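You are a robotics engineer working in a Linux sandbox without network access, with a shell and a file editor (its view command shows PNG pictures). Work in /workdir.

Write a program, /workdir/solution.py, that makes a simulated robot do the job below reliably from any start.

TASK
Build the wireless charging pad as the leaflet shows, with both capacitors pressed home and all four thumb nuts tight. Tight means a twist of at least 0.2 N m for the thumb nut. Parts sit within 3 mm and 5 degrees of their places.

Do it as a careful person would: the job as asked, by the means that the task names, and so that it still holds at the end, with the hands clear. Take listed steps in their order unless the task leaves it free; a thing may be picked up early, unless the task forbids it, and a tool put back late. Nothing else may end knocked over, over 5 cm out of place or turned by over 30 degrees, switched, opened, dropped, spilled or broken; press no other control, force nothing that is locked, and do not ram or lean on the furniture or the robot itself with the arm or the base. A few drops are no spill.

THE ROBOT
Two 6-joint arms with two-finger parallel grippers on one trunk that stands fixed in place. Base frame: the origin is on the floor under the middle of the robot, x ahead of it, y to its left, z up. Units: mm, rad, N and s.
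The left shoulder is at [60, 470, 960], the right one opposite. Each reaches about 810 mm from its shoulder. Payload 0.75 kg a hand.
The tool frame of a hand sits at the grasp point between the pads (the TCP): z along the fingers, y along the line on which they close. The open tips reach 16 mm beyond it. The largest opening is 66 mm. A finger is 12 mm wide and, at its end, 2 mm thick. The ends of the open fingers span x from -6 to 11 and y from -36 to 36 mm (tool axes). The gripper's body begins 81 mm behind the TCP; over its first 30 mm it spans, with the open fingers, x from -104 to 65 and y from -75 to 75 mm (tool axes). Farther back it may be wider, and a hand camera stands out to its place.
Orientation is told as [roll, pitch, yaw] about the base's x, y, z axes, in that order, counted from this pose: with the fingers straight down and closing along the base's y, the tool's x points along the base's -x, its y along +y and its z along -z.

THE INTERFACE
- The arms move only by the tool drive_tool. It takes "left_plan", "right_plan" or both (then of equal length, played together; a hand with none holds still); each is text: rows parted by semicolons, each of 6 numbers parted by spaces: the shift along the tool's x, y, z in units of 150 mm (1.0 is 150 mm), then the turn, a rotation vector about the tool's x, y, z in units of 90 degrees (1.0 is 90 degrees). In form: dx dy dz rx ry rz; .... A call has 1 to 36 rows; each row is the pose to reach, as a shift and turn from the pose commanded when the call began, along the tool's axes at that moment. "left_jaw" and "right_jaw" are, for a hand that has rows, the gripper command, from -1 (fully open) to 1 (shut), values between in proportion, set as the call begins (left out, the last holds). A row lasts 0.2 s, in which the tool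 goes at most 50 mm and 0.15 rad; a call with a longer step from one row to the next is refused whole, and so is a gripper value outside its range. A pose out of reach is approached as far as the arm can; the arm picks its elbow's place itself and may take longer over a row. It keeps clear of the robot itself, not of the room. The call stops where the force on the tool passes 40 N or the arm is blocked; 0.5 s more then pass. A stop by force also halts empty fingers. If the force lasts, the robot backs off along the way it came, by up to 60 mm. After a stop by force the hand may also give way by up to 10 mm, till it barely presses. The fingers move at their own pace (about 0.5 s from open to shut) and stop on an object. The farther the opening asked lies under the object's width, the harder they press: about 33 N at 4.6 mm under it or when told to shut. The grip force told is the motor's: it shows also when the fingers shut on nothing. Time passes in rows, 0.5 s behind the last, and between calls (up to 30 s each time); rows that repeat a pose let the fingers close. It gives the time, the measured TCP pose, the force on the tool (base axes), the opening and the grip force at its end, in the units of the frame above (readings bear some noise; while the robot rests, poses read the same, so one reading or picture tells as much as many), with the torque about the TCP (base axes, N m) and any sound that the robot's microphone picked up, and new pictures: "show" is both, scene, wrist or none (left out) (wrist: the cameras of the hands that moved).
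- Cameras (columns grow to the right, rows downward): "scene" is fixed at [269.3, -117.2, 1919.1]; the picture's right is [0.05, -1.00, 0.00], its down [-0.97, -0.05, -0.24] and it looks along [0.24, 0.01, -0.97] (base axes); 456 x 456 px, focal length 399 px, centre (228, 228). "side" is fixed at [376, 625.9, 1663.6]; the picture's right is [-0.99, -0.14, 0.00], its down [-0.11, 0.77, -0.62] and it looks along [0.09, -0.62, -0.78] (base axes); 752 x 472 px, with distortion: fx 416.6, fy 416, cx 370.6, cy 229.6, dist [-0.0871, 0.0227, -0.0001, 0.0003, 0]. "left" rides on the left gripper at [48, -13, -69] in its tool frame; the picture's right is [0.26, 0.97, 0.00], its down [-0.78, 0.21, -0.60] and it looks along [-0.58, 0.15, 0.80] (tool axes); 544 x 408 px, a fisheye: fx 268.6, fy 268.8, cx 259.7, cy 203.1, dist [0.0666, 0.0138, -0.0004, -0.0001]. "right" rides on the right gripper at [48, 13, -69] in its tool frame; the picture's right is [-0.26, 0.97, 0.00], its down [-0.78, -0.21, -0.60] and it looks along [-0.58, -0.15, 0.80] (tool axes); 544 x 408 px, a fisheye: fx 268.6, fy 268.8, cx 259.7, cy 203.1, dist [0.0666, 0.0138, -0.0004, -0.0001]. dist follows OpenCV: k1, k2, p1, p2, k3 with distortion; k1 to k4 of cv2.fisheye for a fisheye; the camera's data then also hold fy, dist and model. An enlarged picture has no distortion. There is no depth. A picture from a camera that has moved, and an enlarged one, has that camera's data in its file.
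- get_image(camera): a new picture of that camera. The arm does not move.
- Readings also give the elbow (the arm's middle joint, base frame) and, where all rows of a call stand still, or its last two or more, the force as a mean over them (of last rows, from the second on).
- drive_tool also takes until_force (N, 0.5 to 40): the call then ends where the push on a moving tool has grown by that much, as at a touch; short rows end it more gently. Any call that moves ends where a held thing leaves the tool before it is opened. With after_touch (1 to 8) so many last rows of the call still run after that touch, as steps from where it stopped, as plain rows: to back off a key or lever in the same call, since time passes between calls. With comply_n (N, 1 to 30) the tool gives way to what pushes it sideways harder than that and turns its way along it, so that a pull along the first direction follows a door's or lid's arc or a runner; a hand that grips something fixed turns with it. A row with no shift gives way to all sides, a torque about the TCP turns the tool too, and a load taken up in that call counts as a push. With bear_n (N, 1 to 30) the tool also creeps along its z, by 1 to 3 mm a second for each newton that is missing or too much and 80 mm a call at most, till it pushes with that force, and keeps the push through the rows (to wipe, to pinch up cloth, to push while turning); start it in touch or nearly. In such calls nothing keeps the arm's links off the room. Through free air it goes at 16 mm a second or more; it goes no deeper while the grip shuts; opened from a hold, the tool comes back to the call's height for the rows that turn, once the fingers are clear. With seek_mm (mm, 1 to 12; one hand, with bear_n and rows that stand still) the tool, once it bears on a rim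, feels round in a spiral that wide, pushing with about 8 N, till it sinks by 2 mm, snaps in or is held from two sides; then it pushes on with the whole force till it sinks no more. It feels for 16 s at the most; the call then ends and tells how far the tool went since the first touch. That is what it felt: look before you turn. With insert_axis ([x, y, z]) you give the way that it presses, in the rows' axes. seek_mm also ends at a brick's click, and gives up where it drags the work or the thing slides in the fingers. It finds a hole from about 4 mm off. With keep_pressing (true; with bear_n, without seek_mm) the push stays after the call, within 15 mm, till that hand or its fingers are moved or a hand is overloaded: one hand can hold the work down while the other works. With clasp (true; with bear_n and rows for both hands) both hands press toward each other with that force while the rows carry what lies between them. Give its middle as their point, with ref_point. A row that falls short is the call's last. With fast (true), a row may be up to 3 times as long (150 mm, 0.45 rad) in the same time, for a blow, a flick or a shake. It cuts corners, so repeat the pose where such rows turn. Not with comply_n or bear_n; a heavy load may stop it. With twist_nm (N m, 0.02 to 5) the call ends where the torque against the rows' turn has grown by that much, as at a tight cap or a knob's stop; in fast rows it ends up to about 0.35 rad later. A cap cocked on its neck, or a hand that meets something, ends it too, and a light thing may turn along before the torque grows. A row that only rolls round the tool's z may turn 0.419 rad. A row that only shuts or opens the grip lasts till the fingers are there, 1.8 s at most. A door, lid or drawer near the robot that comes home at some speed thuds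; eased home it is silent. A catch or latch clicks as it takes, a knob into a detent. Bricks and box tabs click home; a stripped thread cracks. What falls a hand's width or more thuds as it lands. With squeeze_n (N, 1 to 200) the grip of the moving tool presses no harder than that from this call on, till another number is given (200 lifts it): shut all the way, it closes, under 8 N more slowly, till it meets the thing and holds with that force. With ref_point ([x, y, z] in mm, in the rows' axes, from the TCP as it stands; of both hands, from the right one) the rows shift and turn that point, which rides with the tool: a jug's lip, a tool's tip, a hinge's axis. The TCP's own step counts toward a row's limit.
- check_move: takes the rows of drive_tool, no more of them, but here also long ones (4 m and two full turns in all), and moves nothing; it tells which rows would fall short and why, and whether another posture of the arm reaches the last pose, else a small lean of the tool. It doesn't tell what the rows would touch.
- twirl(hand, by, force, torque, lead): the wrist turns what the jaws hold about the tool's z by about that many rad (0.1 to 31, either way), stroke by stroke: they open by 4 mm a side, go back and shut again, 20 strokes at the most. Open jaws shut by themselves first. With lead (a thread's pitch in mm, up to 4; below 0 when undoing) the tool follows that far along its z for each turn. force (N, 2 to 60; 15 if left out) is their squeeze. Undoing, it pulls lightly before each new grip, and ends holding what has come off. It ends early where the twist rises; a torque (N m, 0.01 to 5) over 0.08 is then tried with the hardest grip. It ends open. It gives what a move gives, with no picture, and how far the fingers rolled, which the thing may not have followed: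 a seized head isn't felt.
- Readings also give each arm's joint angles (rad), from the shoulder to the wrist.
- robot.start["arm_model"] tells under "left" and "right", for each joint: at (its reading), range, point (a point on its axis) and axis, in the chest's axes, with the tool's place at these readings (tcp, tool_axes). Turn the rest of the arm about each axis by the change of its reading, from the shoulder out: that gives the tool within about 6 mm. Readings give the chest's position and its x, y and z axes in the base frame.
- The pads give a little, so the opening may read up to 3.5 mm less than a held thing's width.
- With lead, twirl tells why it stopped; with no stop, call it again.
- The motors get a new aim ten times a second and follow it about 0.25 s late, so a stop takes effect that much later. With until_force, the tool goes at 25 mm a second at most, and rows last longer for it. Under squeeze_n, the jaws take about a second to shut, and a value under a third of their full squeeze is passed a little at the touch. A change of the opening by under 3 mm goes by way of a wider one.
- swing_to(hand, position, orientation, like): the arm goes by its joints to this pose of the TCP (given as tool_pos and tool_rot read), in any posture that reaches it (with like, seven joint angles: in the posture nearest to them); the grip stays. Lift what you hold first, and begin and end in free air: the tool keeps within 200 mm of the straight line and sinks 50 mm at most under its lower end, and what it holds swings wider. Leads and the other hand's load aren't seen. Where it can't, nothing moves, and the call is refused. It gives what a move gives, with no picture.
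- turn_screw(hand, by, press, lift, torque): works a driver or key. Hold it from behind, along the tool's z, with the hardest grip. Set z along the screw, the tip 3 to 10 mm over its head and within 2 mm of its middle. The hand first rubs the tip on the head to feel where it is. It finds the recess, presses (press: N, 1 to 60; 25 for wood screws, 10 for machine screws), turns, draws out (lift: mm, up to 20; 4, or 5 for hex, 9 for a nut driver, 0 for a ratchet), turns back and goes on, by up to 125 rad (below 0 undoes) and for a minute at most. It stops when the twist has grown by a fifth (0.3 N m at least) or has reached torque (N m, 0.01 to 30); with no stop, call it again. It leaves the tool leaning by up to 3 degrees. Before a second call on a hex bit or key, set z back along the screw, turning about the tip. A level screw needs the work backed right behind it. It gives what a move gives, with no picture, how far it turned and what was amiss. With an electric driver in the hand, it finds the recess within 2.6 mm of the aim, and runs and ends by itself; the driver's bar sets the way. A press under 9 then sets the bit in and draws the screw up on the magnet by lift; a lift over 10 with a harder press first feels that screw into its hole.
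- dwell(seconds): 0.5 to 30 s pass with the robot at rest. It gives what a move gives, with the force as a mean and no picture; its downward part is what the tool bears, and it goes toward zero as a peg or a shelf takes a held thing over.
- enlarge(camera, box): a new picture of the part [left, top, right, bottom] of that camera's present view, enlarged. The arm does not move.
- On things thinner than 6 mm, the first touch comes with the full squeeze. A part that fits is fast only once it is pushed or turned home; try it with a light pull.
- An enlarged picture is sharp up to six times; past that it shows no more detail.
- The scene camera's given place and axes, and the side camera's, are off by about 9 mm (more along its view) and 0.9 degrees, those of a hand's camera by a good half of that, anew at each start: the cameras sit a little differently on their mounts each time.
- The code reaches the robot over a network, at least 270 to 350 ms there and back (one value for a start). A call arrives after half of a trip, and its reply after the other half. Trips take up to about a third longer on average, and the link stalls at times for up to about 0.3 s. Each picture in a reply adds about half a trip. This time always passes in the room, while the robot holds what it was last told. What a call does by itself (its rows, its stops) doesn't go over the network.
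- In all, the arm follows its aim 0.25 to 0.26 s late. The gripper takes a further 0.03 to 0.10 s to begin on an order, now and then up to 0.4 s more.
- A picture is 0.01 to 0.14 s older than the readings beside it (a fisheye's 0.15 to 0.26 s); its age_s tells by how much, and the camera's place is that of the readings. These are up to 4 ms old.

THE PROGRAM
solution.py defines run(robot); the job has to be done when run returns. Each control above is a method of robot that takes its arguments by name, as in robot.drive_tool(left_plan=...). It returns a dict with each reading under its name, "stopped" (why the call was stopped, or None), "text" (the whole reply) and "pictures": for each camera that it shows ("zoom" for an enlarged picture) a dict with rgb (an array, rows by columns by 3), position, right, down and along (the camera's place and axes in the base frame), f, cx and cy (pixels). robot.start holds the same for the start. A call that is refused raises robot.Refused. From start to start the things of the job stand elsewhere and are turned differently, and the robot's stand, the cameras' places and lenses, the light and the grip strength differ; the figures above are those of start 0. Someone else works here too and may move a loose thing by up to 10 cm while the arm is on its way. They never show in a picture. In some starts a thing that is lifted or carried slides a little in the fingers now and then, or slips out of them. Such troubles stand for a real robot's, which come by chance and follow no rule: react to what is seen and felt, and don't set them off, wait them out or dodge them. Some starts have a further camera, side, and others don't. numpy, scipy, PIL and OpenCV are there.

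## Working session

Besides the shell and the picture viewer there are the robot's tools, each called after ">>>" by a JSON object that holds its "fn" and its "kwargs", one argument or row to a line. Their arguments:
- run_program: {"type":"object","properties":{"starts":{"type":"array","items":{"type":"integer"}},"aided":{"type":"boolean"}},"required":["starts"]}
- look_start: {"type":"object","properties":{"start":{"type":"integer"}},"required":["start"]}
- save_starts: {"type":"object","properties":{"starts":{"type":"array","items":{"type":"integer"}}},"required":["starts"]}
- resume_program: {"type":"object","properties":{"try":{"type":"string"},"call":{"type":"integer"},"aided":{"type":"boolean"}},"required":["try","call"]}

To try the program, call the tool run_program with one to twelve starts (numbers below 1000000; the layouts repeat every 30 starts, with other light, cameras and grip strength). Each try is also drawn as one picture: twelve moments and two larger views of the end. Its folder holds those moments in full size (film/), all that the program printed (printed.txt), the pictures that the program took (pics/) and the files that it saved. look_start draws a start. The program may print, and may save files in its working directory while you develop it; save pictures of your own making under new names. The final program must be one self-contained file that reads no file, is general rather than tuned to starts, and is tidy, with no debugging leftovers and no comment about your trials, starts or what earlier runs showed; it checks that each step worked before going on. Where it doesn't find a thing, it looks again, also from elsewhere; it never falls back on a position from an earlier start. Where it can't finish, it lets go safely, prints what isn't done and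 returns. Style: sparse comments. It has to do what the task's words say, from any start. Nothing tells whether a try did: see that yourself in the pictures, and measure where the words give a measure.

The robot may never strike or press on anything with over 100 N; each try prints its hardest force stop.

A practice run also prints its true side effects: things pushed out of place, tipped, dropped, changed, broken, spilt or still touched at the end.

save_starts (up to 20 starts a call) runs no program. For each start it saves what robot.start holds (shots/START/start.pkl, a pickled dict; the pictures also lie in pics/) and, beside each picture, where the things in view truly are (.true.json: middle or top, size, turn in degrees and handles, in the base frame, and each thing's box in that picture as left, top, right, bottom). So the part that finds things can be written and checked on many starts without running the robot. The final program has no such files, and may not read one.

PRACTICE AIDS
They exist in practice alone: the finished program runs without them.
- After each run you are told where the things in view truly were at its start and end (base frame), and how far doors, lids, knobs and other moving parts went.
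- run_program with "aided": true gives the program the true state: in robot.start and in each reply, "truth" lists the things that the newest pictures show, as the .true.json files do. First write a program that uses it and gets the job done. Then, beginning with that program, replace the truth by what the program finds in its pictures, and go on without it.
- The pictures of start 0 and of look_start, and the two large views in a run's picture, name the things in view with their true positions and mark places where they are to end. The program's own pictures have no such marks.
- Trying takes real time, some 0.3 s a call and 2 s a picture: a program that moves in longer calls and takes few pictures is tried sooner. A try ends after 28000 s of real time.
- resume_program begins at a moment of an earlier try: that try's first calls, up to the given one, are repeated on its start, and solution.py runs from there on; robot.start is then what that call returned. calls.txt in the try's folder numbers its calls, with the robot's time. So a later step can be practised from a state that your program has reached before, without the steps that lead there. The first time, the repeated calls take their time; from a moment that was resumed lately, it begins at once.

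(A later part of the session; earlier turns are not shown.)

View /workdir/v/a.png

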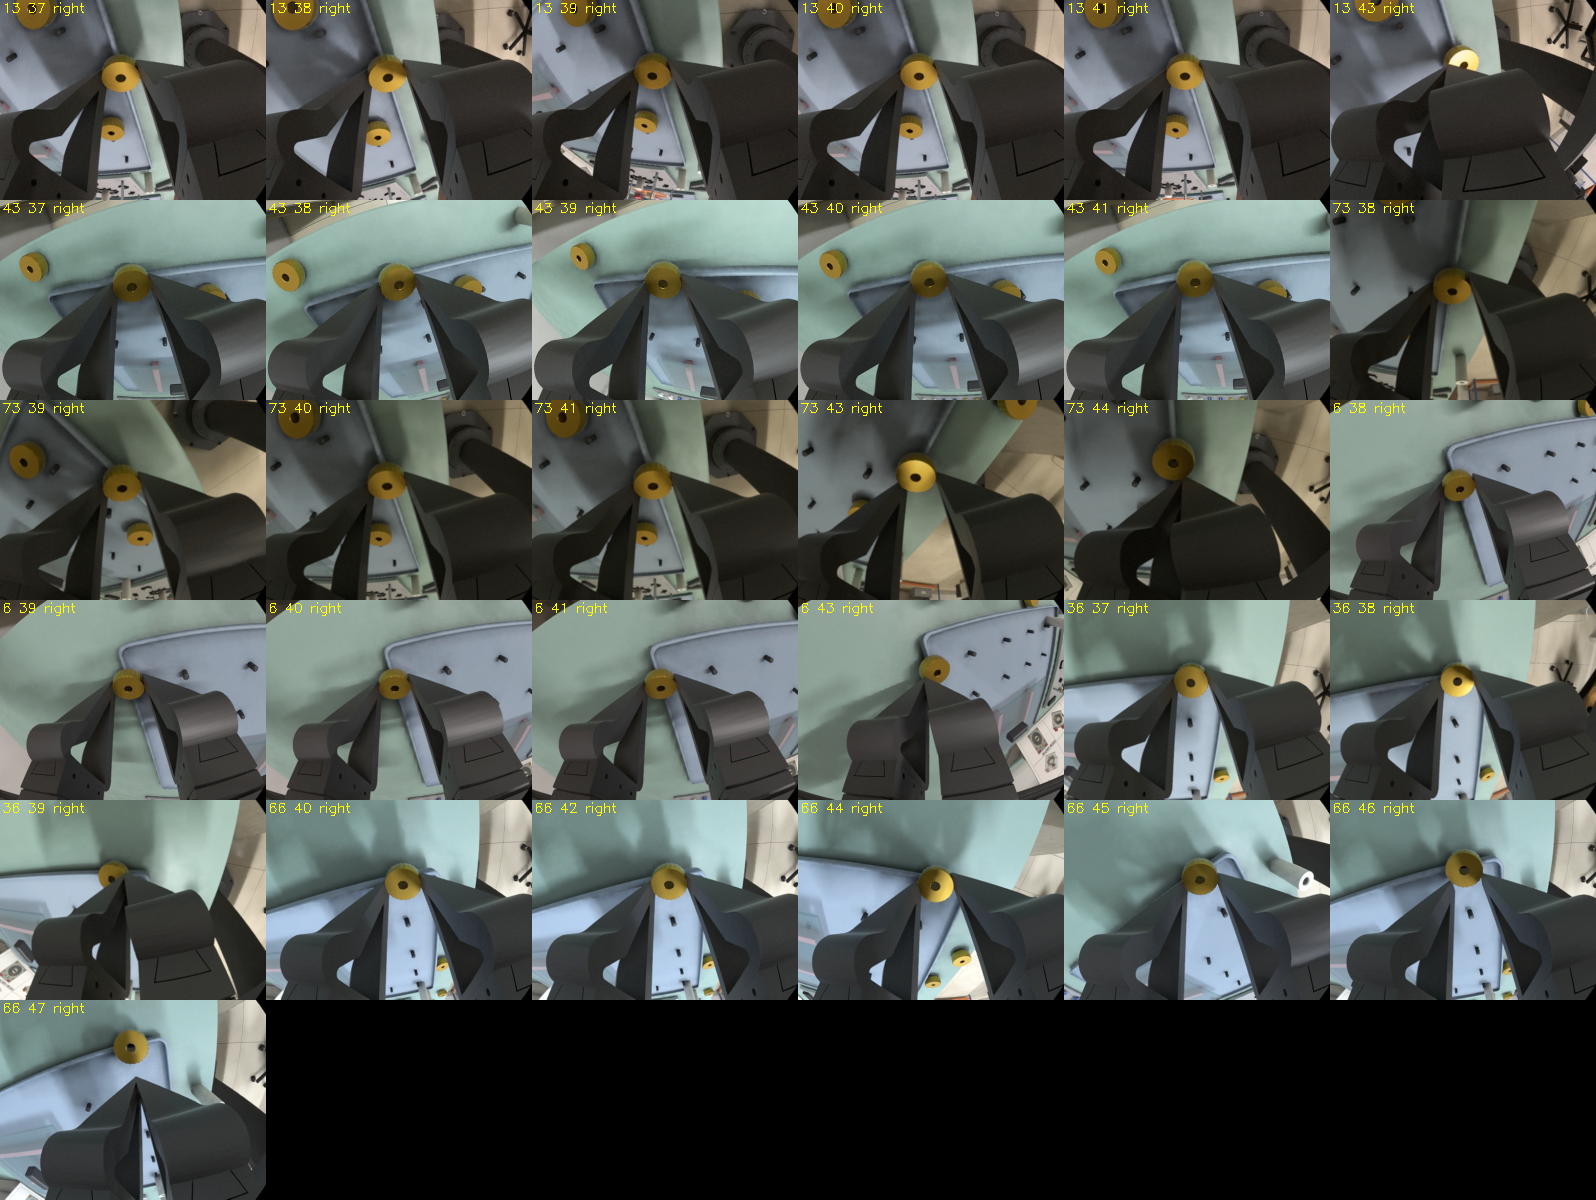

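```bash
cd /workdir && ls && wc -l src/* && cat build.sh && cat e1.py
```

```text
__pycache__
build.sh
c1.py
c10.py
c11.py
c12.py
c13.py
c14.py
c2.py
c3.py
c4.py
c5.py
c6.py
c7.py
c8.py
c9.py
caps.pkl
cx.py
d1.py
d2.py
d3.py
e1.py
e10.py
e11.py
e2.py
e3.py
e4.py
e5.py
e6.py
e7.py
e8.py
e9.py
ed.py
f1.py
f2.py
f3.py
g1.py
g2.py
g3.py
geo.py
h1.py
ins.pkl
j1.py
kin.py
lg.py
lint.py
m1.py
mont.py
o.sh
off.py
old
p0.py
p1.py
p2.py
p3.py
pics
pl.py
q1.py
q2.py
q3.py
q4.py
rp.py
runs
s1.py
s2.py
s3.py
s4.py
shots
sn.py
solution.py
src
st.py
start0
t.py
t1.py
t10.py
t11.py
t12.py
t2.py
t3.py
t4.py
t5.py
t6.py
t7.py
t8.py
t9.py
tw.py
u1.py
u10.py
u11.py
u12.py
u13.py
u14.py
u2.py
u3.py
u4.py
u5.py
u6.py
u7.py
u8.py
u9.py
v
x11.py
x12.py
x13.py
x14.py
x7.py
xlib.py
   369 src/10_arm.py
   291 src/20_sight.py
   143 src/30_parts.py
    62 src/35_relief.py
    87 src/40_find.py
   253 src/45_detect.py
   155 src/50_plan.py
   133 src/55_bench.py
   245 src/60_job.py
   443 src/70_work.py
    94 src/dev.py
  2275 total
#!/bin/bash
# dev build: build.sh ['extra python line' | file ...]
cd /workdir; cat src/[1-9]*.py src/dev.py > solution.py
for x in "$@"; do if [ -f "$x" ]; then cat "$x"; else echo "$x"; fi >> solution.py; done
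python3 -m py_compile solution.py
from ed import *
P,D,B,J,W='src/30_parts.py','src/45_detect.py','src/55_bench.py','src/60_job.py','src/70_work.py'
import os
def rd(f): return open(f).read()
def rep(f,a,b):
    s=rd(f); assert s.count(a)==1,(f,a,s.count(a)); open(f,'w').write(s.replace(a,b))
def span_(f,a,b,new):
    s=rd(f); i=s.index(a); j=s.index(b,i); open(f,'w').write(s[:i]+new+s[j:])
# leg end
span_(D,'def right_way_up','def sunk','''def right_way_up(views, T):
    """Above 0 where the capacitor's print and legs are seen where T has them, below 0 where at the other end."""
    total = 0.
    for view, (side, turn) in itertools.product(views, ((1, np.eye(4)), (-1, HALF_TURNS[2]))):
        P = T @ turn
        sight = view.eye - apply(P, 14.8 * UP)
        facing, weight = P[:3, 2] @ unit(sight), side * min(250 / norm(sight), 1.5)
        if facing > .2:
            colours, seen = view.colours(apply(P, level_grid((0, 0), (11, 6), 14.8, .75)))
            green = np.log(colours[..., 1] + 12.)
            pale = np.clip(green[6:11].mean(0) - green[[0, -1]].mean(0), -.3, 1.5)[seen.all(0)]
            total += weight * facing * np.clip((pale / facing - .25).sum() / seen.shape[1], -.25, .25)
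        for x in (-15, 15) if abs(facing) < .6 else ():
            points = apply(P, grid(x + np.array([-4., 0, 4]), [0], (-17.5, -18.5, -19.5)).reshape(3, 3, 3))
            colours, seen = view.among([(CAPACITOR_BODY, P)]).colours(points, 3.)
            left, middle, right = tone(colours).mean(1) * (1, 2, 2)
            contrast = min(norm(middle - left), norm(middle - right), norm(middle - (left + right) / 2), .4)
            total += weight * seen.all() * .2 * (contrast - .07)
    return total


def credible(kind, fit, views, least):
    return fit.support > least and (kind is not CAPACITOR or right_way_up(views, fit.pose) > -.03)


def sits(kind, T, place, within=2.):
    """Whether a part in that pose is in its place, as far as it slides freely."""
    miss = difference(T, kind.nearest(place, T))
    within, askew = (3.5, .12) if kind is CAPACITOR else (within, .1 if kind.round else .055)
    return norm(miss[:2]) < within and miss[2] < kind.stop + 1.8 and norm(miss[3:]) < askew


''')
span_(W,'def sits(','class Job','')
# kinds
rep(P,"""a seat at which it first meets the base, stop that to which it slides freely, and slack how far it may be off as it enters.\"\"\"

    def __init__(self, name, solids, hue, shade, turns, rests, grasps, seats, entry, stop, slack, weight):""",
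"""a seat at which it first meets the base, stop that to which it slides freely, and slack how far it may be off as it enters;
    sure is the share of its edges that shows it to be there.\"\"\"

    def __init__(self, name, solids, hue, shade, turns, rests, grasps, seats, entry, stop, slack, weight, sure=.48):""")
rep(P,"self.entry, self.stop, self.slack, self.weight = entry, stop, slack, weight","self.entry, self.stop, self.slack, self.weight, self.sure = entry, stop, slack, weight, sure")
rep(P,"4.8, 0., .9, .45)","4.8, 0., .9, .45, .62)")
rep(P,"6., 0., .9, .3)","6., 0., .9, .3, .64)")
rep(P,"WORK_X, OVERHANG = 390., 12.","WORK_X, FAR_X, OVERHANGS = 390., 425., (42., 12.)")
# bench
span_(B,'''        origin, margin = apply(inv(table)''','''    def ways_to_take''','''        (near, y, _), margin = apply(inv(table), (WORK_X, 0, BENCH)), min(14., (high - low) / 2)
        flush = FRONT_EDGE - np.sort(corners[:, 0])[:2].mean()
        x = max(near, np.clip(near + FAR_X - WORK_X, *(flush - np.array(OVERHANGS))))
        return table @ flat(x, min(max(y, low + margin), high - margin), PLATE, yaw)

    def on_base(self):
        """The loose parts that lie on the base, that nearest to a free seat first."""
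        parts = [part for part in self.loose() if (np.abs(apply(inv(self.base), part.pose[:3, 3])[:2] - (24, 0)) < (118, 94)).all()]
        return sorted(parts, key=lambda part: gap(part.pose, self.base @ self.nearest_seat(part)))

    def nearest_seat(self, part):
        return min(self.free_seats(part.kind), key=lambda seat: gap(self.base @ seat, part.pose))

    def next_carry(self, arms, kind):
        """The next part to take, how to hold it where it is and where it goes, and the seat if it goes to one."""
        parts, seats, first = self.loose(kind), self.free_seats(kind), self.on_base()[:1]
        picks, relief = [self.ways_to_take(arms, part) for part in parts], self.relief(*first)
        goals = Ways(arms, relief, kind, [self.base @ seat for seat in seats]).shun(self.misses)
        if kind is CAPACITOR:
            # Held by its ends it can tip between the pads, and latch askew; the camera shows that only from above.
            goals.cost += (kind.widths > 30) * np.where(kind.grasps[:, 2, 2] < -.9, 2., 10.)
        costs, carry = plan_routes(kind, picks, goals, None, None)
        if costs[linear_sum_assignment(costs)].max() > 2 * REGRASP:
            spots = [lambda p: sum(stretch(arm, p) for arm in arms)]
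            if kind in (BAR, CAPACITOR):
                spots += [lambda p, arm=arm: stretch(arm, p, 380.) + np.abs(p[:, 1] - self.base[1, 3]) / 300 for arm in arms]
            places, prices = parking_places(relief, self.surfaces(), kind, spots, 4)
            costs, carry = plan_routes(kind, picks, goals, Ways(arms, relief, kind, places), prices)
        part, seat = min(zip(*linear_sum_assignment(costs)), key=lambda pair: (parts[pair[0]] not in first, costs[pair]))
        log('routes', kind.name, costs[linear_sum_assignment(costs)])
        if costs[part, seat] >= NEVER:
            return parts[part], None, None, None
        take, leave, seated = carry(part, seat)
        return parts[part], take, leave, seats[seat] if seated else None

''')
# scout
span_(J,'    def find_again(','    def refit(','''    def find_again(self, part, views=()):
        """Looks round the place at which a part was last known, and in the seat there."""
        point = np.r_[part.pose[:2, 3], BENCH + PLATE]
        views = [*views, *self.look_round(point)] if len(views) < 3 else views
        if not self.seen_in_seat(part, views, part.kind.sure):
            self.bench.parts.remove(part)
            for found in self.detect(views, part.kind, point, 140):
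                found.fresh = not self.seen_in_seat(found, views, .4)

    def seen_in_seat(self, part, views, least):
        """Counts the part as in the nearest free seat if the views show it there."""
        bench, kind, seat = self.bench, part.kind, self.bench.nearest_seat(part)
        if gap(part.pose, bench.base @ seat) > 20:
            return False
        bases, views = [self.fit_base(view) for view in views], [view.among(bench.shapes(part)) for view in views]
        for view, base in zip(views, bases):
            view.camera = bench.base @ inv(base) @ view.camera
        place = bench.base @ seat
        guess = raised(kind.nearest(place, part.pose), kind.stop)
        fits = [Fit(views, kind.shape, guess, belief(2, 2, 3, .06, .06, .06), reach, doubtful=True) for reach in (3., 6.)]
        fit = max(fits, key=lambda fit: fit.support + .04 * sits(kind, fit.pose, place))
        log('inspect', kind.name, '%.2f' % fit.support, fit.count, difference(fit.pose, kind.nearest(place, fit.pose)) * K)
        snap('inspect', fit, kind, guess, views)
        if not (credible(kind, fit, views, least) and sits(kind, fit.pose, place)):
            return False
        found = inv(bench.base) @ fit.pose
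        part.seat = flat(*found[:2, 3], seat[2, 3], yaw_of(found)) if kind in (COIL, COVER) else seat
        part.pose, part.height, bench.just_found = bench.base @ part.seat, found[2, 3] - seat[2, 3], False
        return True

''')
span_(J,'    def refit(','    def fit_base(','''    def refit(self, part, views):
        """Brings a loose part's pose up to date from close by. If it isn't there, looks for it and says so."""
        kind, seeing = part.kind, [view.among(self.bench.shapes(part)) for view in views]
        prior = belief(5, 5, .3, .004, .004, .3) if part.flat else belief(3, 3, 2, .08, .08, .1)
        rough = roughly(seeing[0], kind.shape, part.pose, level_steps(9, 1.5, 0 if kind.round and part.pose[2, 2] > .9 else 12))
        fit = max((Fit(seeing, kind.shape, T, prior, 5., doubtful=True) for T in (part.pose, rough)), key=lambda fit: fit.support)
        log('refit', kind.name, '%.2f' % fit.support, fit.count, part.flat, difference(kind.nearest(fit.pose, part.pose), part.pose) * K, right_way_up(seeing, fit.pose) if kind is CAPACITOR else '')
        snap('refit', fit, kind, part.pose, seeing, flat=part.flat)
        if not credible(kind, fit, seeing, .3 if part.fresh else kind.sure):
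            self.find_again(part, views)
            return False
        part.pose, part.fresh = tidy(kind, fit.pose), False
        return True

''')
# job
span_(W,'    def side_view(','    def check_grip(','''    def side_view(self, arm, part, tool):
        """A look at the part from well aside of where the camera is with the tool in that pose; at a lying capacitor, from one end."""
        point = part.pose[:3, 3]
        poses = np.array([looking_at(arm, point, 175, turn, high=0.) for turn in steps_to(2.1, .3)])
        sights = unit((np.array([tool, *poses]) @ arm.mount)[:, :3, 3] - point)
        roll = np.abs(arm.joints_for(poses)[:, 5] - arm.joints_for(tool)[5])
        end_on = np.minimum(np.abs(sights[1:] @ part.pose[:3, 2]), .5) * (part.kind is CAPACITOR)
        return self.look_from(arm, poses[(strain(arm, poses) + 12 * np.maximum(sights[1:] @ sights[0], .78) + .3 * roll - 16 * end_on).argmin()])

    def approach(self, part, hold):
        """Looks at a part from over its grasp. False if the grasp has to be planned anew."""
        arm, before, over = hold.arm, part.pose, within_reach(hold.arm.side, raised(hold.tool, LOOK_HEIGHT))
        plain = part.flat and (part.kind is not CAPACITOR or abs(before[2, 2]) > .9)
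        views = [] if plain else [self.side_view(arm, part, over)]
        if not self.refit(part, [self.visit(arm, over, jaw=66.)] + views):
            return False
        after = part.kind.nearest(part.pose, before)
        hold.part, hold.tool = (after @ inv(before) @ T for T in (hold.part, hold.tool))
        return alike(after, before, 3., .1)

    def take(self, part, hold):
        """False if the part turned over as the jaws closed."""
        arm = hold.arm
        part.misses.append(hold.tool)
        self.reach_for(arm, hold.tool, hold.opening)
        held = inv(arm.tool) @ hold.part
        held[1, 3] = (inv(hold.tool) @ hold.part)[1, 3]
        self.close_on(arm, hold.width, look=True)
        self.grip, arm.clicked = Grip(part, hold, held), False
        if self.fit_held(resting=True) < part.kind.sure - .06 * len(part.misses):
            self.find_again(part, [self.let_go(arm, hold.opening)])
            return False
        part.misses.pop()
        arm.load = part.kind.weight
        arm.rise(LOOK_HEIGHT)
        self.check_grip()
        return True

''')
span_(W,'    def fit_held(','        still = Fit(','''    def fit_held(self, resting=False):
        """Sees how the part sits in the hand, and tells how well that suits the picture."""
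        self.check_grip()
        grip = self.grip
        arm, part, kind, seen = grip.arm, grip.part, grip.part.kind, inv(grip.skew) @ grip.held
        tool, view, guess = arm.tool, view_from(arm).among(self.bench.shapes(part, BACKDROP, STAND)), arm.tool @ seen
        axes, spin = np.kron(np.eye(2), tool[:3, :3]), np.r_[0, 0, 0, guess[:3, 2]] * .06 * (kind.round or kind is COIL)
        prior = np.linalg.inv(axes @ np.diag([1.2, .3, 1.2, .008, .05, .008]) ** 2 @ axes.T + np.outer(spin, spin))
        fit = Fit([view], kind.shape, guess, prior, 4., doubtful=True)
        to_beat = fit.support + .12
        for angles in SLIP_ANGLES if fit.support < .72 else ():
            slips = [difference(tool @ shifted(about(PINCH - 4 * UP, rot_y(a * DEG)), (x, 0, z)) @ seen, guess)
                     for x, z, a in grid(steps_to(7.5, 1.5), steps_to(7.5, 1.5), angles)]
            other = Fit([view], kind.shape, roughly(view, kind.shape, guess, slips), prior, 5., doubtful=True)
            if other.support > to_beat:
                fit, to_beat = other, other.support + .03
''')
rep(W,"""            part.pose = tool @ grip.held

    def hold_at""","""            part.pose = tool @ grip.held
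        return fit.support

    def hold_at""")
rep(W,"LOOK_HEIGHT, HOVER = 45., 4.\n","LOOK_HEIGHT, HOVER = 45., 4.\nSLIP_ANGLES = [[0], [-6, -3], [3, 6], range(-24, -8, 3), range(9, 25, 3)]\n")
rep(W,"abs(miss[1]) < .04:","abs(miss[1]) < .055:")
rep(W,"""        if not self.refit(part, [self.let_go(arm, hold.opening)]):
            self.find_again(part)
""","""        self.refit(part, [self.let_go(arm, hold.opening)])
""")
rep(W,"        arm.clicked = False\n        for _ in range(6):","        for _ in range(6):")
rep(W,"return self.inspect(part, seat, self.let_go(arm, hold.opening))","return self.inspect(part, self.let_go(arm, hold.opening))")
span_(W,'    def seen_in(','    def carry(','''    def inspect(self, part, view):
        views = [view, self.side_view(view.arm, part, view.arm.tool)]
        if not self.seen_in_seat(part, views, part.kind.sure):
            self.find_again(part, views)

''')
rep(W,"""        if not self.approach(part, take):
            return
        self.take(part, take)
""","""        if not (self.approach(part, take) and self.take(part, take)):
            return
""")
rep(W,"""        if not self.refit(part, self.look_round(part.pose[:3, 3])):
            return self.find_again(part)
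        if bench.next_carry(self.arms, part.kind)[1] is None:""","""        if self.refit(part, self.look_round(part.pose[:3, 3])) and bench.next_carry(self.arms, part.kind)[1] is None:""")
rep(W,"holding = grip and not grip.lost()","holding = grip and not grip.lost() and not arm.clicked")
rep(W,"""                grip.part.pose = arm.tool @ grip.held
                self.find_again(grip.part)""","""                self.find_again(grip.part)""")
rep(W,"""                self.grip, arm.load = None, 0.
            if not arm.parked""","""                self.grip, arm.load, grip.part.pose = None, 0., arm.tool @ grip.held
            if not arm.parked""")
span_(W,'        """Slides the base over the bench by its post','        costs = np.array([room','''        """Slides the base over the bench by its post."""
        bench, grasps, width = self.bench, POST_GRASPS, 20.
        room, _ = crowding(bench.relief(), bench.base @ grasps, np.full(len(grasps), width + 10))
''')
rep(W,"""        if not bench.loose(kind):
            return self.search(kind)
""","""        if not bench.loose(kind):
            return self.search(kind)
        if any(part.kind is not kind for part in bench.on_base()):
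            return self.clear_lane(bench.base)
""")
rep(W,"""        nut.height += min(.4 * (height - nut.height), .2)""","""        nut.height += min(.2 * (height - nut.height), .1) * (fit.support > .6)""")
rep(W,"        probe(self, nut)  # dev\n","")
```

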